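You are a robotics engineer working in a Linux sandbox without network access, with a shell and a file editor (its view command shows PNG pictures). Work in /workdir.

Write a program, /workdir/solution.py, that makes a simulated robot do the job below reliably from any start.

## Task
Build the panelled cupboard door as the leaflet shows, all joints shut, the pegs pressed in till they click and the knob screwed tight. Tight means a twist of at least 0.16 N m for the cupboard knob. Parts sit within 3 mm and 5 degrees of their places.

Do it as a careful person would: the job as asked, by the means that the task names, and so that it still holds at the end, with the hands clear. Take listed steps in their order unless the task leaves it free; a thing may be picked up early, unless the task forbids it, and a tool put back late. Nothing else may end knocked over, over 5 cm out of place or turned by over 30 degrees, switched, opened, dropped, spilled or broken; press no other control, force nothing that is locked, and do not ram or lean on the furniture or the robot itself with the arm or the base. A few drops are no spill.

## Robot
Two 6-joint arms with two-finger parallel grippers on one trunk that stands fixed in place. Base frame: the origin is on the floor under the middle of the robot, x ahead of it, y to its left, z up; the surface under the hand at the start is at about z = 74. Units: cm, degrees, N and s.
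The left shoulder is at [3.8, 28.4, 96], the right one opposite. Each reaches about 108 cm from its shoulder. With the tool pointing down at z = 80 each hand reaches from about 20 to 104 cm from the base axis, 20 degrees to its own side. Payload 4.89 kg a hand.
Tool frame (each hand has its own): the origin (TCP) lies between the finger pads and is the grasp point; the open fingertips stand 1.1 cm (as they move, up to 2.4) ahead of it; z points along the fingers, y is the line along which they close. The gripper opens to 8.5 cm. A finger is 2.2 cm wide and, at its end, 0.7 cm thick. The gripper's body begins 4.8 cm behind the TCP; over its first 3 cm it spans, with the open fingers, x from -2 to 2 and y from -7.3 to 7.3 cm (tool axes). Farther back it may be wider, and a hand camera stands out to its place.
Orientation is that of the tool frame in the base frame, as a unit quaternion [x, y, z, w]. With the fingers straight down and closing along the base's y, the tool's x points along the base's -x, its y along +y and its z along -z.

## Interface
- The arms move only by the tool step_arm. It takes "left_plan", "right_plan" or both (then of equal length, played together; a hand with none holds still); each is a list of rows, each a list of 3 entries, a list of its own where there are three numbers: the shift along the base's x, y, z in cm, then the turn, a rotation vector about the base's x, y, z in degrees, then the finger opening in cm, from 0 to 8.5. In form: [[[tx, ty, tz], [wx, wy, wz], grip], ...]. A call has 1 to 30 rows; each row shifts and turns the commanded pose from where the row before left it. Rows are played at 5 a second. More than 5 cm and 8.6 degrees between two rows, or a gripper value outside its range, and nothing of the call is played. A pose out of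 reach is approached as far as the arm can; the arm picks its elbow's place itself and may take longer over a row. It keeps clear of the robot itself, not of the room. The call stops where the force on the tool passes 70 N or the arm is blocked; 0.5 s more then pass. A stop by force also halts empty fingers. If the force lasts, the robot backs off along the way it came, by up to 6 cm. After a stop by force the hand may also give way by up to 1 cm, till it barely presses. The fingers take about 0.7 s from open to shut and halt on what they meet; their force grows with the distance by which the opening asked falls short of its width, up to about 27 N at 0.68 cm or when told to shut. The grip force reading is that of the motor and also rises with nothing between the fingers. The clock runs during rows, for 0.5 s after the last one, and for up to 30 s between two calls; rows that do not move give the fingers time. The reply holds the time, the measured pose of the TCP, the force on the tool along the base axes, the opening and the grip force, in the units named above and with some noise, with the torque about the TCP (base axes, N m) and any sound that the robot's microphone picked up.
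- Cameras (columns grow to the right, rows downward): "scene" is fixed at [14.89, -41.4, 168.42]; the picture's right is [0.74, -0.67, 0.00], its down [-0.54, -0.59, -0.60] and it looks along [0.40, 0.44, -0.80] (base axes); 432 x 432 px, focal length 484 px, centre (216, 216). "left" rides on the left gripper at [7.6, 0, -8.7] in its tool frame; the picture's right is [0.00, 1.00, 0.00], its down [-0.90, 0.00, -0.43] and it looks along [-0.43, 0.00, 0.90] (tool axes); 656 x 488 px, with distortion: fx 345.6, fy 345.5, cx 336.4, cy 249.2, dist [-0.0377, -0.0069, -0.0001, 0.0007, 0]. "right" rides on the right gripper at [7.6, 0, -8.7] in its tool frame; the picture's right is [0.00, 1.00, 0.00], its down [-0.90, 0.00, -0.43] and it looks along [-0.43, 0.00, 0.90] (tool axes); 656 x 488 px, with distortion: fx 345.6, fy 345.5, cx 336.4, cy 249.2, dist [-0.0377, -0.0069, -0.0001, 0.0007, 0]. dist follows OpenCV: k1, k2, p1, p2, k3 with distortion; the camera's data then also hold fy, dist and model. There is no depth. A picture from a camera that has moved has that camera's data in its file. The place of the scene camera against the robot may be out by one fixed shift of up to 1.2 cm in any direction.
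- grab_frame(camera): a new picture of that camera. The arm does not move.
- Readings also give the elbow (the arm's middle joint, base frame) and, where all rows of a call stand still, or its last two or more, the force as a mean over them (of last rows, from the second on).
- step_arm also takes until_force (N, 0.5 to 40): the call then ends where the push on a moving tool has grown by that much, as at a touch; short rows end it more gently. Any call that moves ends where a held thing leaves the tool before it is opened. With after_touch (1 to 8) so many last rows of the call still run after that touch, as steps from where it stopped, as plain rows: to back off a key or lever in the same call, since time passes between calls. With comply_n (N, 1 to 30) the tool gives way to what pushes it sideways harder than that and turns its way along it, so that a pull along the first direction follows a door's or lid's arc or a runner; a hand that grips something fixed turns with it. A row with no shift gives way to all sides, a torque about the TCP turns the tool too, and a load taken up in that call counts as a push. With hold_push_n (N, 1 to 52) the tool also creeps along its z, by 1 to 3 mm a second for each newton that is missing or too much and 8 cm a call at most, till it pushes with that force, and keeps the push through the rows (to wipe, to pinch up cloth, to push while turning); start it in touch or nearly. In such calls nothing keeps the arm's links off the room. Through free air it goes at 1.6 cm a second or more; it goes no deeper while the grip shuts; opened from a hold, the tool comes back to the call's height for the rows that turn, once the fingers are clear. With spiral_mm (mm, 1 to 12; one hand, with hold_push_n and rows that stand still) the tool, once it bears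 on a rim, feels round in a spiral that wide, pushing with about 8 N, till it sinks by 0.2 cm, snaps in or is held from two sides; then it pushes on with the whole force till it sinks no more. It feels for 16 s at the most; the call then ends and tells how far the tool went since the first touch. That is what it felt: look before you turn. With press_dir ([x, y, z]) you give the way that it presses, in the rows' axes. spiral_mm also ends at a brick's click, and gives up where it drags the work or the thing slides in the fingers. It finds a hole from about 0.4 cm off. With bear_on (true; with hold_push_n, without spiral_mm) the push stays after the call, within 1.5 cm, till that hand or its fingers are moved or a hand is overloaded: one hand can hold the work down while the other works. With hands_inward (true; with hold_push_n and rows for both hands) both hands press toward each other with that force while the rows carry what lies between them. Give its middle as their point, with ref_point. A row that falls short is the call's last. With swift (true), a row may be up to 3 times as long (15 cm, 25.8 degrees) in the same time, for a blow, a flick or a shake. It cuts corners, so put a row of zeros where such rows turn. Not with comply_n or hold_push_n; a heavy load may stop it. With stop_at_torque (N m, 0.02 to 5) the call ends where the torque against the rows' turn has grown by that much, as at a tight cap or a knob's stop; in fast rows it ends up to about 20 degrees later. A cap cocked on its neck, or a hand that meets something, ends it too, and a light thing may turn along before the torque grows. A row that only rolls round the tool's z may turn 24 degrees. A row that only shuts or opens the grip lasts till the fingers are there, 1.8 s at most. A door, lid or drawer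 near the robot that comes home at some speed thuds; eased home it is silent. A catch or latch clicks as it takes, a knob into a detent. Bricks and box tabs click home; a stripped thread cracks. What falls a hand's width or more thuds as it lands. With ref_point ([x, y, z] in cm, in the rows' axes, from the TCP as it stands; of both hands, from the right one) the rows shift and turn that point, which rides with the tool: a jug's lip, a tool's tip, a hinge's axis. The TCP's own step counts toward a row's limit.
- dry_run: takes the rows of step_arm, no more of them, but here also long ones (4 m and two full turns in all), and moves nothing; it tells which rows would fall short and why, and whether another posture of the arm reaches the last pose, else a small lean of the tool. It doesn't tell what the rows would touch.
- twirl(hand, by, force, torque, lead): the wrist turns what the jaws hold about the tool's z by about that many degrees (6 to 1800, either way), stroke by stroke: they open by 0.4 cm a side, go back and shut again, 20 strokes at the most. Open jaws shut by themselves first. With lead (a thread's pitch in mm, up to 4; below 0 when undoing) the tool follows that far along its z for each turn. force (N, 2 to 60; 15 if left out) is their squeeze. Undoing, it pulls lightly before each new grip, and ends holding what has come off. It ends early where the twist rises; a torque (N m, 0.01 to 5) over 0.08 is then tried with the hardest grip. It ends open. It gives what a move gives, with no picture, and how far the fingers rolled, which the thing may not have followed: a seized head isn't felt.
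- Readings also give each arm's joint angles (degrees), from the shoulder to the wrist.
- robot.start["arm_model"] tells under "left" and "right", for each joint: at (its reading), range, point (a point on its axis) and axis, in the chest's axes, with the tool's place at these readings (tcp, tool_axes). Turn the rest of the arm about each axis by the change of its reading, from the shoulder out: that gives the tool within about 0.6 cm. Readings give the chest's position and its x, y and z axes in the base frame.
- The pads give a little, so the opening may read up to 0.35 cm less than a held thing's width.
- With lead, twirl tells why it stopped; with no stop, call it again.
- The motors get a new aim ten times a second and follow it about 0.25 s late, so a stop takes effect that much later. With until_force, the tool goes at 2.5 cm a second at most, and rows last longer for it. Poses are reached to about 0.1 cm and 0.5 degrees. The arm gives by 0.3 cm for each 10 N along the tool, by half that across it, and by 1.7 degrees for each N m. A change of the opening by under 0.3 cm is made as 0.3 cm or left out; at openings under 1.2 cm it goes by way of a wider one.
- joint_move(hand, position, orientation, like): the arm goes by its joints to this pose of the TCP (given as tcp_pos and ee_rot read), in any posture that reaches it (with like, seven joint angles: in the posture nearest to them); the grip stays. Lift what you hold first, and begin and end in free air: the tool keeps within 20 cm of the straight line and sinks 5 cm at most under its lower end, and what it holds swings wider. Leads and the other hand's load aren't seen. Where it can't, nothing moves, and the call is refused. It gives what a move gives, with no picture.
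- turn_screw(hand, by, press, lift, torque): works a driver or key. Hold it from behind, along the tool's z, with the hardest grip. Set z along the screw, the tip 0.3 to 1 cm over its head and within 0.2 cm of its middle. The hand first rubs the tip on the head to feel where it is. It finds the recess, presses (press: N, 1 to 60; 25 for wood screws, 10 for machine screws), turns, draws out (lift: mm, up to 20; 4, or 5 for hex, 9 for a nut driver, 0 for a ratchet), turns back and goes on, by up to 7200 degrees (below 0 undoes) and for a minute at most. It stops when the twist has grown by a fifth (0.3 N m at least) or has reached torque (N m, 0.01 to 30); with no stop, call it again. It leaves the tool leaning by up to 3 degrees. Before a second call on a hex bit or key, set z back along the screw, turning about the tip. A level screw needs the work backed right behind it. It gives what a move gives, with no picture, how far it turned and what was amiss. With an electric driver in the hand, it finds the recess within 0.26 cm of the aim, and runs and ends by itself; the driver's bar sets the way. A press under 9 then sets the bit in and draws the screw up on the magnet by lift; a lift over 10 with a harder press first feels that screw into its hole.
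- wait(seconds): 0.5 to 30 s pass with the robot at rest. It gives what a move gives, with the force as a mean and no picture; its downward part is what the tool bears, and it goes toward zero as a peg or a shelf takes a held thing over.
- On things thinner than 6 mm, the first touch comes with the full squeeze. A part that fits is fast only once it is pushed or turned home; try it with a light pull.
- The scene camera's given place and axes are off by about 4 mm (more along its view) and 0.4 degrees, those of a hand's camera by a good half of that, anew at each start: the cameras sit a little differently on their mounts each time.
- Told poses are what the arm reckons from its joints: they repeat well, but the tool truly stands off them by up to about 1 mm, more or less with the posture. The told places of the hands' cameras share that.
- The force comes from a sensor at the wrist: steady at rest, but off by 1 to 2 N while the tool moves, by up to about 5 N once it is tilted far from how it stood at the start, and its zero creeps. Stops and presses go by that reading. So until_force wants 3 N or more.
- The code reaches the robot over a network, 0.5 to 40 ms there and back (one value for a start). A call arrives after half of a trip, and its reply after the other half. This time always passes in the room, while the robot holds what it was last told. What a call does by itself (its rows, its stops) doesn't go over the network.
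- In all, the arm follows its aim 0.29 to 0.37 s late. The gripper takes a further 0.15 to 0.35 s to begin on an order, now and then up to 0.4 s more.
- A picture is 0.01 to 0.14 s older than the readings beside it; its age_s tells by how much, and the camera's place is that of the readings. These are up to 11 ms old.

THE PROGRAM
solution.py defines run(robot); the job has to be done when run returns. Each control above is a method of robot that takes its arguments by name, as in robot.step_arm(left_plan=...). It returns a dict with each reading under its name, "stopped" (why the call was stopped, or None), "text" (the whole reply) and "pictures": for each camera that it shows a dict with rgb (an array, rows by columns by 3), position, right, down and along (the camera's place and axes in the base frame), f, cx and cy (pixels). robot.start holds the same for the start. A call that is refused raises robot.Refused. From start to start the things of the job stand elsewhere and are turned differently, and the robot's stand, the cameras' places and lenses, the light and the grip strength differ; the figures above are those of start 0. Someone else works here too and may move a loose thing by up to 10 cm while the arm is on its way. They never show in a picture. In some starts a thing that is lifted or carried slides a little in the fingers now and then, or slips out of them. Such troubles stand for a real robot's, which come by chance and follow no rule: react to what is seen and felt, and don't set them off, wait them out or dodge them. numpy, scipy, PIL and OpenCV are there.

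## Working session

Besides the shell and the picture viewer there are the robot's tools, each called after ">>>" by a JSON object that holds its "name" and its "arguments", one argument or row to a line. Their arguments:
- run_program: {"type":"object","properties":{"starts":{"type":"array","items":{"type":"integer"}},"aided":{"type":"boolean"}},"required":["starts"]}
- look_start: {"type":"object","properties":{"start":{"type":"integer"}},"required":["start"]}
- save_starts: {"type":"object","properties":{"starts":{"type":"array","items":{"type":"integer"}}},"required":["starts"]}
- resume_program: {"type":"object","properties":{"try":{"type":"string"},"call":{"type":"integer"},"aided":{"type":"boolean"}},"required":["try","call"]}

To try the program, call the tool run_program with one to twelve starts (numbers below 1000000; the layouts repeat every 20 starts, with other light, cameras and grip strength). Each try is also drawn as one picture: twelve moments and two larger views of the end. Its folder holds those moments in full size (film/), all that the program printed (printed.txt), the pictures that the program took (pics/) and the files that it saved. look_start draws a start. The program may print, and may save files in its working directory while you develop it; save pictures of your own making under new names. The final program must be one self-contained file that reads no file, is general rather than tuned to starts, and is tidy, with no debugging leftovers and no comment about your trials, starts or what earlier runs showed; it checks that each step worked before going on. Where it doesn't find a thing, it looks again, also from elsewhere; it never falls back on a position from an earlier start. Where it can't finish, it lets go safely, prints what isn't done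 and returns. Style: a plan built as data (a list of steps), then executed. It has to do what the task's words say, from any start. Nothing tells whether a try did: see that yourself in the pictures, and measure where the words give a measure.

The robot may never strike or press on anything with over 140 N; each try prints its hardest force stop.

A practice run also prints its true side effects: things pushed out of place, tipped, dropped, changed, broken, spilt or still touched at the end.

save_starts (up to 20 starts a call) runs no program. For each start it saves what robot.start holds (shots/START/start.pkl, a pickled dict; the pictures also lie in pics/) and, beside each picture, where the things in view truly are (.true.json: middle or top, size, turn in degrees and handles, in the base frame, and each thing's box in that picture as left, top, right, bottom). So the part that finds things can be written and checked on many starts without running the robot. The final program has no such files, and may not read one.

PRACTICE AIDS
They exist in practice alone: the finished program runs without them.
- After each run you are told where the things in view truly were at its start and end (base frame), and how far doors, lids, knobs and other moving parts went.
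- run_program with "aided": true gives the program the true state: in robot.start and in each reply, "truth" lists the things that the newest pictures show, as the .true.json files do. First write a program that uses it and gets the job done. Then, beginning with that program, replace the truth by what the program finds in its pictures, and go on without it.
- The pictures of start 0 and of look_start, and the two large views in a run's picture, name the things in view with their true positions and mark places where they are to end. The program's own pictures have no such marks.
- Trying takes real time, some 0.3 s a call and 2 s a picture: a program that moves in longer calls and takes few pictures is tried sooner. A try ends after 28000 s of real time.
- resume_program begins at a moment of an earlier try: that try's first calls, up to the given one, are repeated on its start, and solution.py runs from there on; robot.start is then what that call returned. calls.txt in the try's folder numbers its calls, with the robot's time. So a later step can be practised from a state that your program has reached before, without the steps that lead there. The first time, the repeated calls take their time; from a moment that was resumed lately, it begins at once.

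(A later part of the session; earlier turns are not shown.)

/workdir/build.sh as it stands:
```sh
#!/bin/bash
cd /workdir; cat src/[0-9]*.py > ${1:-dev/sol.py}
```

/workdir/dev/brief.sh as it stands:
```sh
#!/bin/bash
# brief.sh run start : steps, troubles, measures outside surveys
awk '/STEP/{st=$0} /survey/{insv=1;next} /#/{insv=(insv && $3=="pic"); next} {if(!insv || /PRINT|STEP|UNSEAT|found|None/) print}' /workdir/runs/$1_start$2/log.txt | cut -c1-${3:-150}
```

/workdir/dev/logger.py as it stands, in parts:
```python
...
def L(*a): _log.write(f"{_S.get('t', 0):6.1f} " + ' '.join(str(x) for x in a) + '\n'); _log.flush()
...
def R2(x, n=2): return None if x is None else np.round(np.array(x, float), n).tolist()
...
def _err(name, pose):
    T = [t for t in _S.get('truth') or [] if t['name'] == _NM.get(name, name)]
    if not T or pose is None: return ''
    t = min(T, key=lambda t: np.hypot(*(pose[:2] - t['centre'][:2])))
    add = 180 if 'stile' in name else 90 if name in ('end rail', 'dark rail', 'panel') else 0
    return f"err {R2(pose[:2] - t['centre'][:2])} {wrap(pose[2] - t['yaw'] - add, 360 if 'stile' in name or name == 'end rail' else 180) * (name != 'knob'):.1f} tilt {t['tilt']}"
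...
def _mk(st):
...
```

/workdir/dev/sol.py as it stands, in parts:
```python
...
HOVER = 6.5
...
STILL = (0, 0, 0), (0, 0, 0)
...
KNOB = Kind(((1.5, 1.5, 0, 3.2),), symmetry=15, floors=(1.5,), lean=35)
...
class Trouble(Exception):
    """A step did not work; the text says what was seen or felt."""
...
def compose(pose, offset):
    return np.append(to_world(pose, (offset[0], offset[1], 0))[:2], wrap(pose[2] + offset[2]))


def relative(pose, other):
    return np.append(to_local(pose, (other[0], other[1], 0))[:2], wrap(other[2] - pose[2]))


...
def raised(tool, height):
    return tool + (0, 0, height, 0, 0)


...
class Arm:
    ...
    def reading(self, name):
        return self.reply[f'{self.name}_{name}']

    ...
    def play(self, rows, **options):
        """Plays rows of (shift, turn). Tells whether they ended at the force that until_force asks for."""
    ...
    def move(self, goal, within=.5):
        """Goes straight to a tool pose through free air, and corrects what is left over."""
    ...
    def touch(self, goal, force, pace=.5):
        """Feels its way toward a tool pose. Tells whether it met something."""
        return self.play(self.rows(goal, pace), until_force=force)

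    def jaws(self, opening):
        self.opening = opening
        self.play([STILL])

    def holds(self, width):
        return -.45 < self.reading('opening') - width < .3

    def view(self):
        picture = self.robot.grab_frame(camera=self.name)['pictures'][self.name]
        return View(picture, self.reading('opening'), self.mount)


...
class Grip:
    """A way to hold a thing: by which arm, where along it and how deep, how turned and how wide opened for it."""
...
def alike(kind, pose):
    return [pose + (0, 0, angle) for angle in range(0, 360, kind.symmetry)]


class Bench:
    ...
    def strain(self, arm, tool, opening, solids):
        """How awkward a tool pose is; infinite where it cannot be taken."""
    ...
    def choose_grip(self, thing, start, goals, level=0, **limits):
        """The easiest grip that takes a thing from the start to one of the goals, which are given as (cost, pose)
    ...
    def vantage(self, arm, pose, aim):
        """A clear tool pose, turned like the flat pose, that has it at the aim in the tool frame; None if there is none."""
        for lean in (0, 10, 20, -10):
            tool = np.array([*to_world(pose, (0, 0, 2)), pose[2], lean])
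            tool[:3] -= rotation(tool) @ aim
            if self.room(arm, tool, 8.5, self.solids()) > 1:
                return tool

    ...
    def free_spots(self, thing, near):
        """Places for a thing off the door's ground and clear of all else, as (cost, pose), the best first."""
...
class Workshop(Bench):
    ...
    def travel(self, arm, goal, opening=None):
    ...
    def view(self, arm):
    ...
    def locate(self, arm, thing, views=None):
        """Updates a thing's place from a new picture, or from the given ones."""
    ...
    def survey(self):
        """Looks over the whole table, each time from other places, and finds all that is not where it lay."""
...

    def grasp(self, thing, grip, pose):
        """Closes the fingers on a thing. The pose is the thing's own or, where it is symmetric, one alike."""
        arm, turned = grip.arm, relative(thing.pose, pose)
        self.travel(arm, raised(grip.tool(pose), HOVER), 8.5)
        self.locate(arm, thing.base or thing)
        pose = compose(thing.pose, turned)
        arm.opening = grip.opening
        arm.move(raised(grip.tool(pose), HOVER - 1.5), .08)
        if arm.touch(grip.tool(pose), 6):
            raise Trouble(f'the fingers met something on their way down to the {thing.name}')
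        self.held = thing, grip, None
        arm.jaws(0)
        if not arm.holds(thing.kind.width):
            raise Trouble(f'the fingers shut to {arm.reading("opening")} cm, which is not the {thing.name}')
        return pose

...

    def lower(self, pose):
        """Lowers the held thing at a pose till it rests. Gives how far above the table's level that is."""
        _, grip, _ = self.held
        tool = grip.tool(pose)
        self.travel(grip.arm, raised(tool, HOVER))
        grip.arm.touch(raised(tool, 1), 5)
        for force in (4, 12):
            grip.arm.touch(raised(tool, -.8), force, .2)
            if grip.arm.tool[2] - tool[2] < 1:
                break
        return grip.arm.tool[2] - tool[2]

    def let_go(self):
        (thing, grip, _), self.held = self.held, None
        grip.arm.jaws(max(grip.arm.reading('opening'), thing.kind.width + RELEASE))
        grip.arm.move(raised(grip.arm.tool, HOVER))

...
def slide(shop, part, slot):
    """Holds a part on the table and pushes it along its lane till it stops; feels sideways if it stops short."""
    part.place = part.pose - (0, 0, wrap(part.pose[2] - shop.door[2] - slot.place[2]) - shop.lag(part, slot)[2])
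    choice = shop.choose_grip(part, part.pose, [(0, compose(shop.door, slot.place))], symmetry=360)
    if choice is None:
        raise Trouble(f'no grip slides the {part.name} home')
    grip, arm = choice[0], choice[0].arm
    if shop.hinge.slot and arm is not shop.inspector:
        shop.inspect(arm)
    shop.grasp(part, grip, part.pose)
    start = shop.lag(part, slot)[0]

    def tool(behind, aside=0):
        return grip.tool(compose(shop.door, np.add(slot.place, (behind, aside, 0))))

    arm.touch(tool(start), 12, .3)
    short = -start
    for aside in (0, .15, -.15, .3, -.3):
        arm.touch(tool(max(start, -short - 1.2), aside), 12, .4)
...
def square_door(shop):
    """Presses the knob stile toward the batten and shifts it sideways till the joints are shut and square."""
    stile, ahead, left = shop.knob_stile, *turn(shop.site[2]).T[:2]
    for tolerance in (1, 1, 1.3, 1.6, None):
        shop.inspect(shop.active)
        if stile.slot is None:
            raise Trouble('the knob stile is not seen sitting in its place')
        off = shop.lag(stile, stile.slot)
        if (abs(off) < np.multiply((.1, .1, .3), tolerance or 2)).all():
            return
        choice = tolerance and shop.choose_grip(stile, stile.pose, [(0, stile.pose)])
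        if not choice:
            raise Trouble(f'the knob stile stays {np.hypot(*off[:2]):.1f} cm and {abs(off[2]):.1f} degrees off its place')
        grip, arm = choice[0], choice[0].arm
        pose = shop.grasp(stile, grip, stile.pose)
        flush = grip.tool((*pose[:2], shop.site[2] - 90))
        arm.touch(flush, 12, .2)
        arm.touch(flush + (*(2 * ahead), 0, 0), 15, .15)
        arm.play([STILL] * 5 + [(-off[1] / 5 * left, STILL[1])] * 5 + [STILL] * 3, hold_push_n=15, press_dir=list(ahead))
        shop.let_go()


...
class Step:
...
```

View /workdir/view/a.png

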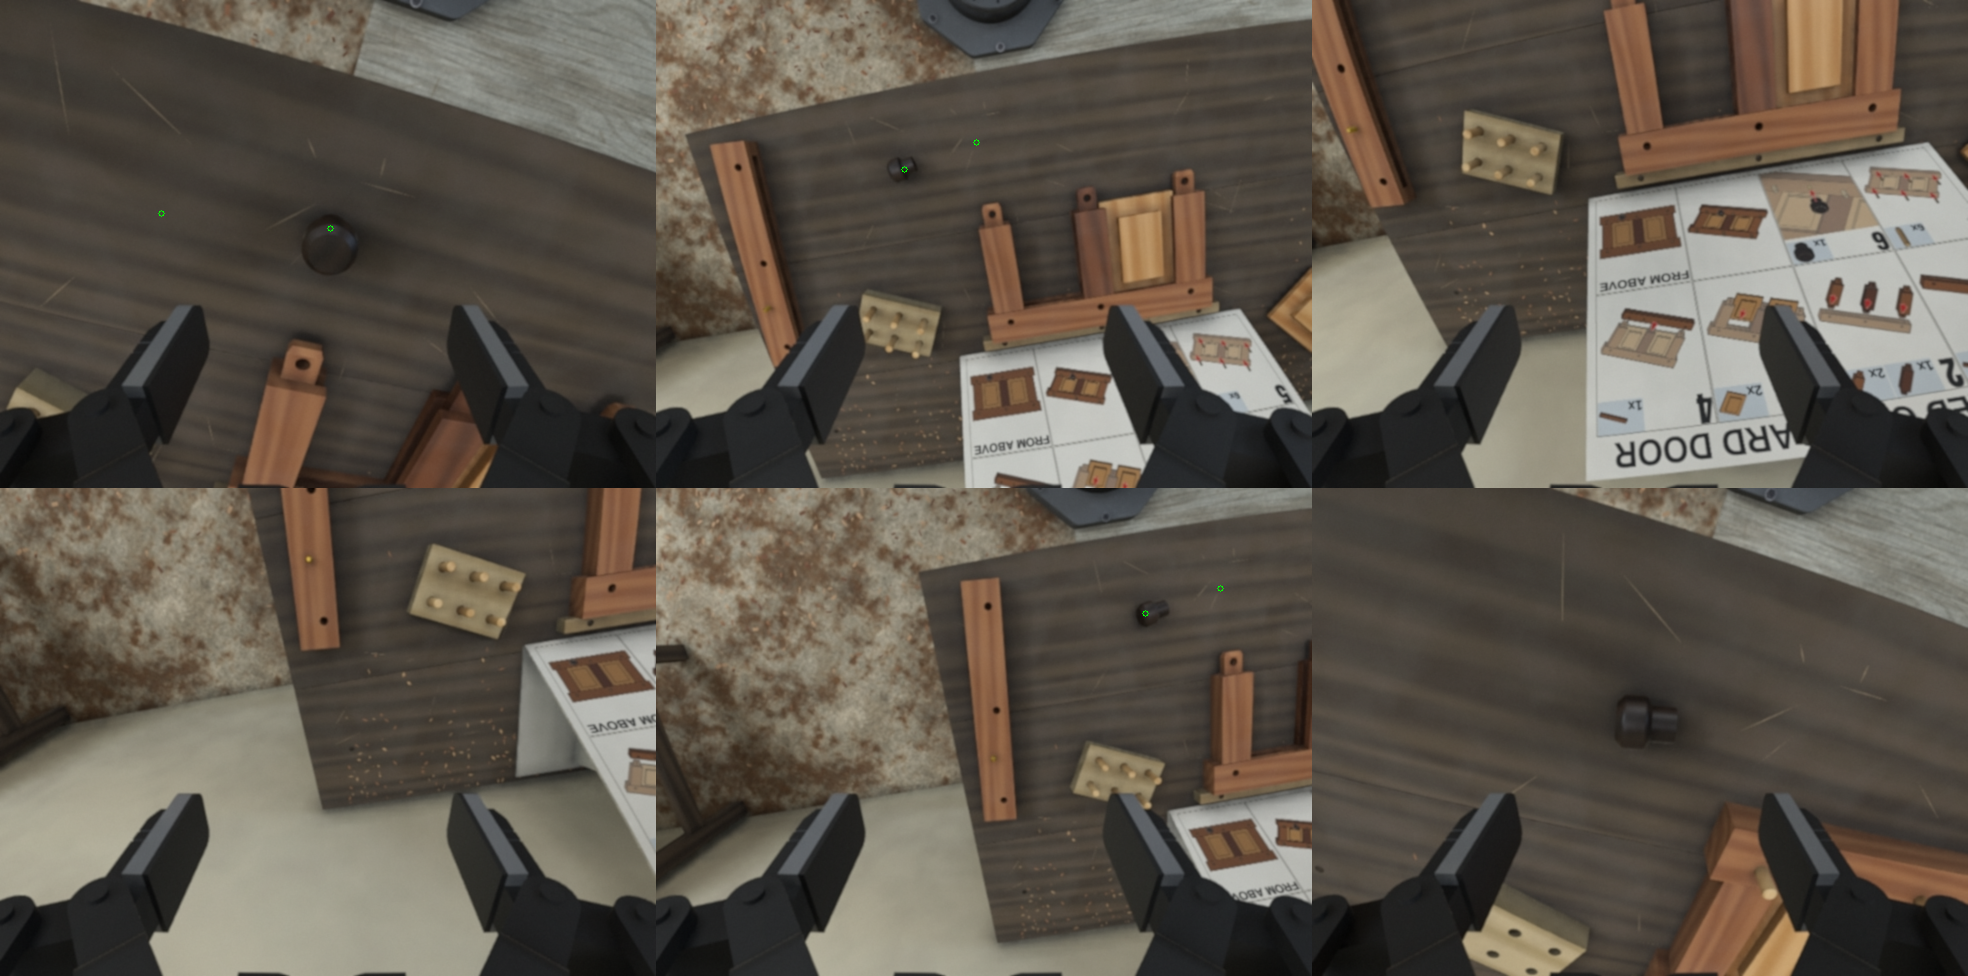

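```bash
cd /workdir && ls runs | tr '\n' ' '; echo; for d in runs/01[4-9]_*; do [ -f $d/log.txt ] || continue; awk -v d=$d '/grasped/{n++} /#[0-9]+ lift /{l++} /PRINT/{ if ($0 !~ /door is built|Not done/) {sub(/.*PRINT /,""); printf "%s g%d l%d %s\n", d, n, l, substr($0,1,110)} }' $d/log.txt; done | sed 's/runs\///' | grep -v -E 'not seen where|jaws are shut' | head -70
```

```text
002_start1 003_start0 004_start0 005_start0 006_start0 007_start0 008_start0 009_start0 010_start0 011_start0 012_start0 013_start0 014_start0 014_start1 014_start2 014_start3 014_start4 014_start5 014_start6 014_start7 014_start8 014_start9 015_start10 015_start11 015_start12 015_start13 015_start14 015_start15 015_start16 015_start17 015_start18 015_start19 016_start0 016_start12 016_start3 017_start0 017_start12 018_start0 018_start1 018_start12 018_start15 018_start2 018_start3 019_start24 019_start25 019_start26 019_start27 019_start28 019_start29 019_start30 019_start31 019_start33 019_start34 019_start37 019_start39 
017_start0 g1 l1 hinge stile: stopped in row 4 (left hand): the held thing left the tool; the commanded pose is now the measure
017_start12 g1 l1 hinge stile: there is no way to move the hinge stile aside
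017_start12 g1 l1 hinge stile: there is no way to move the hinge stile aside
017_start12 g1 l1 hinge stile: there is no way to move the hinge stile aside
017_start12 g1 l1 hinge stile: there is no way to move the hinge stile aside
017_start12 g1 l1 hinge stile: there is no way to move the hinge stile aside
018_start0 g1 l1 hinge stile: stopped in row 7 (left hand): the held thing left the tool; the commanded pose is now the measure
018_start0 g10 l6 left panel: stopped in row 4 (left hand): the held thing left the tool; the commanded pose is now the measured
018_start1 g2 l1 left rail: the fingers shut to 2.35 cm, which is not the end rail
018_start1 g22 l15 last look: the knob stile is not seen sitting in its place
018_start1 g22 l15 left rail: a dark rail is not found
018_start1 g22 l15 left rail: a dark rail is not found
018_start1 g22 l15 left rail: a dark rail is not found
018_start1 g22 l15 left rail: a dark rail is not found
018_start12 g10 l6 left panel: stopped in row 4 (left hand): the held thing left the tool; the commanded pose is now the measured
018_start12 g14 l8 right rail: no grip slides the end rail home
018_start12 g14 l8 right rail: no grip slides the end rail home
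018_start12 g14 l8 right rail: no grip slides the end rail home
018_start12 g14 l8 right rail: no grip slides the end rail home
018_start12 g14 l8 right rail: no grip slides the end rail home
018_start15 g4 l2 right rail: the fingers shut to 0.0 cm, which is not the end rail
018_start15 g22 l15 middle rail: no grip slides the dark rail home
018_start15 g22 l15 middle rail: a dark rail is not found
018_start15 g22 l15 middle rail: a dark rail is not found
018_start15 g22 l15 middle rail: a dark rail is not found
018_start15 g22 l15 middle rail: a dark rail is not found
018_start2 g15 l8 knob stile: the knob stile stops 2.0 cm short of its place
019_start24 g2 l1 left rail: the fingers shut to 0.0 cm, which is not the end rail
019_start24 g15 l8 knob stile: the knob stile stops 1.7 cm short of its place
019_start28 g10 l5 right panel: the fingers shut to 0.0 cm, which is not the knob
019_start28 g21 l14 knob tight: the grip shut on nothing
019_start33 g15 l9 knob stile: stopped in row 4 (right hand): the held thing left the tool; the commanded pose is now the measure
019_start39 g6 l4 right rail: stopped in row 4 (left hand): the held thing left the tool; the commanded pose is now the measured
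```

```bash
cd /workdir && dev/brief.sh 019 24 170 | grep -E 'STEP|PRINT|door |UNSEAT|grasped|knob stile' | sed -n '1,200p' | grep -v 'pressed' | cut -c1-170 | tail -90
```

```text
 240.7 grasped end rail left 0 180 0 0.5 1.6
 251.9 door left [-0.02, -0.14, 0.12] lr[-0.02, 0.1, -0.07]
 251.9 STEP right rail
 260.9 grasped panel left 0 0 0 1.95 1.6
 293.2 grasped end rail left 0 0 0 0.5 1.6
 314.7 grasped end rail left 0 0 0 0.5 1.6
 327.0 door left [-0.01, -0.26, 0.0] rr[-0.01, -0.0, 0.09] lr[-0.05, 0.15, -0.57]
 327.0 STEP middle rail
 335.7 grasped dark rail left 0 0 0 0.5 1.6
 356.7 grasped dark rail left 0 0 0 0.5 1.6
 367.8 door left [-0.01, -0.39, 0.05] mr[0.0, 0.05, 0.19] rr[-0.02, 0.09, -0.45] lr[-0.04, 0.22, -1.35]
 367.8 STEP left panel
 376.9 grasped panel left 0 0 0 1.95 1.6
 396.3 grasped panel left 0 0 0 1.95 1.6
 414.1 door left [-0.01, -0.42, -0.03] lp[0.09, -0.19, 0.12] mr[-0.01, -0.12, 0.61] rr[-0.01, 0.1, -0.38] lr[-0.03, 0.13, -0.3]
 414.1 STEP right panel
 423.4 grasped panel left 0 0 0 1.95 1.6
 444.9 grasped panel left 0 0 0 1.95 1.6
 462.8 door left [0.0, -0.38, -0.04] lp[0.09, -0.18, 0.06] rp[0.1, -0.13, 0.11] mr[-0.02, -0.19, 0.25] rr[0.0, -0.11, 0.18] lr[-0.04, 0.13, -0.35]
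 462.8 STEP knob stile
 469.5 measure knob stile [71.52, -27.95, -169.45] -> [71.49, -27.92, -169.44] q0.92 err [-0.01, -0.02] 0.6 tilt 0
 476.1 grasped knob stile right 0 180 0 0.5 1.6
 489.2 measure knob stile [57.57, 9.26, -90.01] -> [57.53, 9.27, -90.38] q0.92 err [0.03, 0.07] 0.6 tilt 0
 493.5 door right [0.02, -0.24, 0.15] lp[0.14, -0.18, -0.17] rp[0.14, -0.11, -0.0] mr[0.01, -0.21, 0.01] rr[0.03, -0.07, 0.13] lr[0.0, 0.1, -0.35]
 497.1 measure knob stile [57.53, 9.27, -90.38] -> [57.53, 9.2, -90.39] q0.94 err [0.03, 0.0] 0.6 tilt 0
 502.9 grasped knob stile right 3.6 180 0 2 1.6
 524.1 PRINT knob stile: the knob stile stops 1.7 cm short of its place
 554.0 door left [0.06, -0.39, 0.03] lp[0.08, -0.17, 0.09] rp[0.01, -0.02, -0.87] mr[-0.04, -0.03, 0.62] rr[-0.08, 0.09, -1.35] lr[-0.07, -0.03, 1.0]
 554.0 STEP knob stile
 564.3 grasped end rail left 0 0 0 1.95 0.8
 575.7 measure knob stile [57.59, 9.27, -90.04] -> [57.6, 9.22, -90.01] q0.92 err [-0.0, -0.18] -0.0 tilt 0
 581.8 grasped knob stile left 3.6 0 0 2 1.6
 597.9 measure knob stile [63.12, 9.22, -89.95] -> [63.06, 9.23, -90.01] q0.93 err [-0.04, -0.17] -0.0 tilt 0
 597.9 door left [-0.01, -0.46, -0.02] ks[0.0, 0.07, -0.02]
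 597.9 STEP joints shut
 597.9 measure knob stile [63.06, 9.23, -90.01] -> [63.06, 9.23, -90.0] q0.93 err [-0.04, -0.17] -0.0 tilt 0
 597.9 door left [-0.01, -0.45, 0.01] ks[0.0, 0.07, -0.04]
 597.9 STEP left peg of the hinge stile set
 606.5 grasped peg left 0 0 0 3.5 1.6
 626.0 STEP middle peg of the hinge stile set
 635.6 grasped peg left 0 0 0 3.5 1.6
 656.3 STEP right peg of the hinge stile set
 672.8 grasped peg right 0 0 0 3.5 1.6
 692.4 STEP left peg of the knob stile set
 701.1 grasped peg right 0 0 0 3.5 1.6
 706.0 measure knob stile [63.06, 9.23, -90.0] -> [63.1, 9.34, -89.95] q0.76 err [-0.0, -0.06] 0.0 tilt 0
 728.3 STEP middle peg of the knob stile set
 740.8 grasped peg right 0 0 0 3.5 1.6
 745.2 measure knob stile [63.1, 9.34, -89.95] -> [63.03, 9.4, -90.03] q0.82 err [0.03, -0.0] -0.0 tilt 0
 767.5 STEP right peg of the knob stile set
 781.9 grasped peg right 0 0 0 3.5 1.6
 785.6 measure knob stile [63.03, 9.4, -90.03] -> [62.99, 9.38, -89.99] q0.88 err [-0.01, -0.02] 0.0 tilt 0
 800.9 STEP knob set
 809.5 grasped knob right 0 0 0 1.5 1.6
 813.4 measure knob stile [62.99, 9.38, -89.99] -> [62.99, 9.39, -90.1] q0.78 err [-0.01, -0.01] -0.1 tilt 0
 833.7 STEP knob tight
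1023.0 STEP door square
1024.7 measure knob stile [62.99, 9.39, -90.1] -> [62.85, 9.36, -89.57] q0.79 err [0.05, -0.04] 0.4 tilt 0
1024.7 door right [-0.13, -0.46, 0.06] ks[-0.07, 0.21, 0.35]
1033.2 measure knob stile [62.85, 9.36, -89.57] -> None q0.00 
1033.2 PRINT door square: the knob stile is not seen where it lay
1060.3 measure knob stile [62.79, 9.27, -89.76] -> [62.84, 9.34, -89.6] q0.82 err [0.04, -0.06] 0.4 tilt 0
1060.3 door right [-0.14, -0.48, 0.05] ks[-0.09, 0.22, 0.32]
1060.3 STEP door square
1060.3 measure knob stile [62.84, 9.34, -89.6] -> [62.84, 9.36, -89.59] q0.82 err [0.04, -0.04] 0.4 tilt 0
1060.3 door right [-0.15, -0.46, 0.08] ks[-0.08, 0.23, 0.31]
1069.0 measure knob stile [62.84, 9.36, -89.59] -> None q0.00 
1069.0 PRINT door square: the knob stile is not seen where it lay
1095.5 measure knob stile [62.76, 9.29, -89.72] -> [62.83, 9.35, -89.61] q0.82 err [0.03, -0.05] 0.4 tilt 0
1095.5 door right [-0.13, -0.47, 0.04] ks[-0.1, 0.21, 0.33]
1095.5 STEP door square
1095.5 measure knob stile [62.83, 9.35, -89.61] -> [62.83, 9.35, -89.61] q0.82 err [0.03, -0.05] 0.4 tilt 0
1095.5 door right [-0.15, -0.46, 0.08] ks[-0.09, 0.22, 0.29]
1104.4 measure knob stile [62.83, 9.35, -89.61] -> None q0.07 
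1104.4 PRINT door square: the knob stile is not seen where it lay
1131.6 measure knob stile [62.76, 9.31, -89.68] -> [62.85, 9.39, -89.59] q0.82 err [0.05, -0.01] 0.4 tilt 0
1131.6 door right [-0.1, -0.43, 0.08] ks[-0.11, 0.22, 0.31]
1131.6 STEP door square
1131.6 measure knob stile [62.85, 9.39, -89.59] -> [62.86, 9.38, -89.6] q0.82 err [0.06, -0.02] 0.4 tilt 0
1131.6 door right [-0.12, -0.45, 0.04] ks[-0.08, 0.22, 0.34]
1140.4 measure knob stile [62.86, 9.38, -89.6] -> None q0.00 
1140.4 PRINT door square: the knob stile is not seen where it lay
1167.6 measure knob stile [62.78, 9.28, -89.79] -> [62.85, 9.37, -89.6] q0.82 err [0.05, -0.03] 0.4 tilt 0
1167.6 door right [-0.13, -0.45, 0.04] ks[-0.08, 0.21, 0.33]
1167.6 STEP door square
1167.6 measure knob stile [62.85, 9.37, -89.6] -> [62.82, 9.37, -89.6] q0.82 err [0.02, -0.03] 0.4 tilt 0
1167.6 door right [-0.15, -0.45, 0.07] ks[-0.09, 0.22, 0.31]
1176.3 measure knob stile [62.82, 9.37, -89.6] -> None q0.00 
1176.3 PRINT door square: the knob stile is not seen where it lay
1180.8 PRINT Not done: door square
```

```bash
cd /workdir && for s in 24 25 26 27 28 29 30 31 33 34 37 39; do echo "== $s"; awk '/STEP (joints shut|door square)/{p=1} /STEP left peg/{p=0} p' runs/019_start$s/log.txt | grep -B2 ' door [lr]' | grep -v -E '^--|#' | awk '/measure hinge/{h=$(NF-4) $(NF-3) " " $(NF-2)} /measure knob/{k=$(NF-4) $(NF-3) " " $(NF-2)} / door /{print $0, " herr", h, " kerr", k}' | head -7; done | cut -c1-150
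```

```text
== 24
 597.9 door left [-0.01, -0.45, 0.01] ks[0.0, 0.07, -0.04]  herr [-0.05,-0.13] 0.0  kerr [-0.04,-0.17] -0.0
1024.7 door right [-0.13, -0.46, 0.06] ks[-0.07, 0.21, 0.35]  herr [0.03,0.07] 0.1  kerr [0.05,-0.04] 0.4
1060.3 door right [-0.14, -0.48, 0.05] ks[-0.09, 0.22, 0.32]  herr [0.03,0.04] 0.1  kerr [0.04,-0.06] 0.4
1060.3 door right [-0.15, -0.46, 0.08] ks[-0.08, 0.23, 0.31]  herr [0.01,0.06] 0.1  kerr [0.04,-0.04] 0.4
1095.5 door right [-0.13, -0.47, 0.04] ks[-0.1, 0.21, 0.33]  herr [0.03,0.05] 0.1  kerr [0.03,-0.05] 0.4
1095.5 door right [-0.15, -0.46, 0.08] ks[-0.09, 0.22, 0.29]  herr [0.01,0.06] 0.1  kerr [0.03,-0.05] 0.4
1131.6 door right [-0.1, -0.43, 0.08] ks[-0.11, 0.22, 0.31]  herr [0.06,0.09] 0.1  kerr [0.05,-0.01] 0.4
== 25
 474.1 door right [0.0, -0.18, -0.25] ks[-0.11, 0.11, 0.03]  herr [0.0,-0.11] -0.3  kerr [-0.1,-0.02] -0.3
 496.8 door right [0.02, -0.14, -0.21] ks[-0.08, 0.05, 0.0]  herr [0.02,-0.09] -0.3  kerr [-0.07,-0.06] -0.3
 924.9 door right [-0.1, -0.28, -0.13] ks[-0.2, 0.14, 0.47]  herr [-0.0,-0.13] -0.2  kerr [-0.2,-0.04] -0.7
 951.4 door right [0.02, -0.11, -0.2] ks[-0.1, 0.08, -0.02]  herr [0.02,0.05] -0.3  kerr [-0.07,0.1] -0.3
== 26
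 537.3 door left [0.06, -0.18, 0.28] ks[-0.01, 0.07, 0.04]  herr [0.03,-0.14] -0.0  kerr [0.02,-0.07] 0.0
 984.1 door left [0.04, -0.23, 0.42] ks[-0.1, 0.07, 0.37]  herr [0.01,-0.1] 0.1  kerr [0.01,-0.16] 0.5
1007.8 door left [0.04, -0.24, 0.23] ks[-0.01, 0.04, 0.05]  herr [0.0,-0.1] -0.1  kerr [-0.01,-0.14] -0.0
== 27
 487.1 door right [-0.05, -0.14, -0.32] ks[-0.0, 0.01, 0.04]  herr [0.06,-0.05] -0.3  kerr [0.06,0.06] -0.3
 935.2 door right [-0.1, -0.11, 0.05] ks[-0.15, -0.08, 0.22]  herr [0.12,-0.12] 0.0  kerr [0.07,-0.01] -0.7
 961.0 door right [-0.04, -0.13, -0.32] ks[-0.03, -0.05, 0.06]  herr [0.08,-0.13] -0.4  kerr [0.05,0.02] -0.3
== 28
 530.9 door right [-0.1, -0.12, -0.31] ks[0.03, 0.06, 0.04]  herr [-0.03,-0.09] -0.3  kerr [0.0,-0.04] -0.3
== 29
 483.9 door right [-0.03, -0.07, -0.06] ks[0.05, 0.01, -0.01]  herr [-0.01,0.01] -0.1  kerr [0.04,0.05] -0.1
 915.4 door right [-0.15, -0.05, 0.4] ks[-0.07, 0.06, 0.27]  herr [-0.03,0.01] 0.4  kerr [0.0,0.07] -0.4
== 30
 497.7 door right [0.02, 0.11, 0.3] ks[0.06, -0.02, 0.02]  herr [-0.06,0.07] 0.2  kerr [-0.0,0.0] 0.2
 915.6 door right [-0.13, 0.1, 0.31] ks[-0.06, 0.12, 0.36]  herr [-0.01,0.06] 0.2  kerr [-0.07,-0.07] 0.5
 946.6 door left [-0.01, 0.06, 0.13] ks[-0.12, 0.16, 0.22]  herr [0.11,0.03] -0.0  kerr [-0.01,-0.01] 0.2
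 946.6 door left [-0.02, 0.05, 0.12] ks[-0.12, 0.15, 0.23]  herr [0.1,0.02] -0.0  kerr [-0.03,-0.02] 0.2
 969.0 door left [0.1, 0.09, 0.01] ks[-0.01, 0.07, -0.01]  herr [0.02,-0.04] -0.1  kerr [0.01,0.06] -0.1
== 31
 479.5 door right [-0.02, -0.08, -0.07] ks[0.0, 0.01, -0.05]  herr [0.01,-0.02] -0.2  kerr [0.01,0.06] -0.3
 872.4 door right [-0.05, -0.07, 0.25] ks[-0.11, 0.09, 0.27]  herr [0.09,0.07] 0.1  kerr [-0.02,0.14] -0.6
 895.4 door right [-0.02, -0.11, -0.12] ks[-0.01, -0.07, 0.01]  herr [0.02,0.05] -0.3  kerr [0.01,0.07] -0.3
== 33
 546.0 door right [0.07, 0.08, -0.3] ks[-0.02, 0.03, 0.17]  herr [0.08,0.05] -0.1  kerr [0.06,0.11] 0.1
1041.3 door right [-0.11, -0.09, -0.04] ks[-0.14, 0.12, 0.59]  herr [0.1,-0.03] 0.2  kerr [0.06,0.04] -0.2
1064.8 door right [0.11, -0.1, -0.28] ks[-0.06, 0.07, 0.15]  herr [0.12,-0.03] -0.1  kerr [0.07,0.07] 0.1
== 34
 525.9 door right [0.02, -0.19, -0.19] ks[-0.04, 0.05, 0.06]  herr [0.1,-0.04] 0.0  kerr [0.07,0.0] 0.1
 938.6 door right [-0.04, -0.47, 0.01] ks[-0.16, 0.16, 0.46]  herr [0.14,-0.14] 0.2  kerr [0.08,-0.05] -0.3
 961.3 door right [0.01, -0.46, -0.3] ks[-0.05, 0.13, 0.18]  herr [0.1,-0.11] -0.1  kerr [0.06,0.04] 0.1
 984.9 door right [0.04, -0.46, -0.32] ks[-0.06, 0.13, 0.2]  herr [0.13,-0.11] -0.1  kerr [0.07,0.04] 0.1
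== 37
 520.4 door right [-0.01, -0.29, 0.08] ks[0.04, 0.15, -0.02]  herr [-0.05,-0.15] 0.0  kerr [-0.01,-0.11] 0.0
 545.1 door right [0.0, -0.25, 0.13] ks[0.05, 0.11, -0.05]  herr [-0.03,-0.12] 0.1  kerr [0.02,-0.12] 0.0
 570.4 door right [-0.01, -0.27, 0.09] ks[0.07, 0.08, -0.02]  herr [-0.05,-0.13] 0.0  kerr [0.02,-0.05] 0.0
1008.3 door right [0.0, -0.31, 0.18] ks[-0.04, 0.04, 0.33]  herr [-0.04,-0.08] 0.1  kerr [0.02,-0.07] 0.4
1032.5 door right [0.01, -0.32, 0.08] ks[0.05, 0.05, -0.04]  herr [-0.03,-0.08] 0.0  kerr [0.02,-0.13] -0.0
== 39
 610.1 door left [-0.1, 0.14, -0.19] ks[-0.04, 0.0, -0.01]  herr [0.02,0.1] -0.3  kerr [-0.02,0.19] -0.3
1066.6 door right [-0.14, -0.09, 0.35] ks[-0.18, 0.25, 0.41]  herr [0.08,-0.15] 0.3  kerr [0.01,0.13] -0.3
1091.2 door right [-0.03, -0.11, -0.08] ks[-0.08, 0.14, 0.08]  herr [0.09,-0.06] -0.2  kerr [0.01,0.14] -0.1
1115.9 door right [-0.04, -0.1, -0.03] ks[-0.08, 0.02, 0.03]  herr [0.08,-0.05] -0.1  kerr [0.0,0.01] -0.1
```

```bash
cd /workdir && python3 - <<'E'
import re
p='src/60_handling.py'; s=open(p).read()
old=s[s.index("    def grasp(self, thing, grip, pose):"):s.index("    def lower(self, pose):")]
new='''    def approach(self, thing, grip, pose):
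        """Hovers over a thing and looks at it anew. The poses are the thing's own or, where it is symmetric, alike."""
        turned = relative(thing.pose, pose)
        self.travel(grip.arm, raised(grip.tool(pose), HOVER), 8.5)
        self.locate(grip.arm, thing.base or thing)
        return compose(thing.pose, turned)

    def grasp(self, thing, grip, pose):
        """From above a thing, comes down round it and closes the fingers."""
        arm = grip.arm
        arm.opening = grip.opening
        arm.move(raised(grip.tool(pose), HOVER - 1.5), .08)
        if arm.touch(grip.tool(pose), 6):
            raise Trouble(f'the fingers met something on their way down to the {thing.name}')
        self.held = thing, grip, None
        arm.jaws(0)
        if not arm.holds(thing.kind.width):
            raise Trouble(f'the fingers shut to {arm.reading("opening")} cm, which is not the {thing.name}')

    def lift(self, thing, grip, pose):
        pose = self.approach(thing, grip, pose)
        self.grasp(thing, grip, pose)
        self.held = thing, grip, pose
        thing.place = thing.base = None
        grip.arm.move(raised(grip.tool(pose), HOVER))

'''
s=s.replace(old,new); open(p,'w').write(s)
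p='src/70_steps.py'; s=open(p).read()
s=s.replace("    shop.grasp(part, grip, part.pose)\n","    shop.grasp(part, grip, shop.approach(part, grip, part.pose))\n")
s=s.replace("""        pose = shop.grasp(stile, grip, stile.pose)
        flush = grip.tool((*pose[:2], shop.site[2] - 90))
""","""        shop.travel(arm, raised(grip.tool(stile.pose), HOVER), grip.opening)
        shop.grasp(stile, grip, stile.pose)
        flush = grip.tool((*stile.pose[:2], shop.site[2] - 90))
""")
open(p,'w').write(s)
E
cat > dev/exp_drop.py <<'E'

def _T(name): return [t for t in _S['truth'] if t['name'] == name]
def _show(tag):
    L('TRUTH', tag, [(t['name'], t['centre'], t['yaw'], t['tilt']) for t in _S['truth'] if t['name'] == 'cupboard knob' or (t['name'] == 'joint peg' and (t['tilt'] > 3 or t['centre'][2] < 76.7))])
def top(shop, xy, yaws=(0,)):
    for y in yaws:
        for arm in sorted(shop.arms, key=lambda a: -a.side * xy[1]):
            tool = shop.vantage(arm, np.array([*xy, y]), (7, 0, 8))
            if tool is not None:
                shop.travel(arm, tool, 8.5); shop.view(arm); _show(f'top {R2(xy)}'); break
def exp(shop):
    knob = shop.knob
    top(shop, knob.pose[:2])
    # drop the knob as a slip would
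    grip, start, _ = shop.choose_grip(knob, knob.pose, [(0, knob.pose)])
    xy = knob.pose[:2].copy()
    shop.lift(knob, grip, start); shop.held = None; grip.arm.jaws(4.5); grip.arm.play([STILL] * 8)
    top(shop, xy)
    k = _T('cupboard knob')
    if k and k[0]['tilt'] < 10:
        knob.place = np.array([*k[0]['centre'][:2], 0.])
        solids = shop.solids(knob); best = (np.inf,)
        for arm in shop.arms:
            g = Grip(arm, KNOB, 0, 0, 25, 1.2, 1.6); h = Grip(arm, KNOB, 0, 0, -65, .2, 1.6)
            a = min(((shop.strain(arm, g.tool(p), g.opening, solids), tuple(p)) for p in alike(KNOB, knob.pose)))
            b = min(((c + shop.strain(arm, h.tool(p), 3.5, solids), tuple(p)) for c, s in shop.free_spots(knob, knob.pose)[:40:4] for p in alike(KNOB, s)))
            if a[0] + b[0] < best[0]: best = (a[0] + b[0], g, h, np.array(a[1]), np.array(b[1]))
        L('LAY', best[0], R2(best[3]), R2(best[4]))
        _, g, h, a, b = best
        shop.lift(knob, g, a); shop.travel(g.arm, raised(g.tool(a), 13)); shop.held = knob, h, b
        L('lowered', shop.lower(b)); shop.let_go(); xy = b[:2]
        top(shop, xy)
        k = _T('cupboard knob')
    if k:
        xy = np.array(k[0]['centre'][:2]); top(shop, xy, (40, -40))
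        knob.place = np.array([*xy, 0.])
        g = shop.choose_grip(knob, knob.pose, [(0, knob.pose)])
        if g: shop.travel(g[0].arm, raised(g[0].tool(g[1]), HOVER), 8.5); shop.view(g[0].arm); _show('hover')
    peg = shop.pegs[1]
    grip, start, _ = shop.choose_grip(peg, peg.pose, [(0, peg.pose)]); xy = peg.pose[:2].copy()
    shop.lift(peg, grip, start); shop.held = None; grip.arm.jaws(2.5); grip.arm.play([STILL] * 8)
    top(shop, xy)
    peg = shop.pegs[3]
    grip, start, _ = shop.choose_grip(peg, peg.pose, [(0, peg.pose)])
    spot = shop.free_spots(knob, peg.pose)[6][1]
    shop.lift(peg, grip, start); shop.travel(grip.arm, raised(grip.tool((*spot[:2], start[2])), 8)); shop.held = None; grip.arm.jaws(2.5); grip.arm.play([STILL] * 8)
    top(shop, spot[:2])
    L('SURVEY'); knob.place = None
    try: shop.survey(); L('knob', R2(knob.pose), _S['share'], _err('knob', knob.pose))
    except Trouble as t: L('TROUBLE', t, _S['share'])
PLAN = PLAN[:4] + [_mk(Step('exp', exp))]
ATTEMPTS = 1
E
./build.sh; cat dev/sol.py dev/logger.py dev/exp_drop.py > solution.py; python3 -c "import ast;ast.parse(open('solution.py').read())"; python3 - <<'E'
import cv2,numpy as np,glob
ims=[cv2.resize(cv2.imread(sorted(glob.glob(f'/workdir/data/{s}/*.png'))[1]),(246,183)) for s in range(20)]
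cv2.imwrite('/workdir/view/a.png',np.vstack([np.hstack(ims[i:i+5]) for i in range(0,20,5)]))
E
```

```text
(no output)
```

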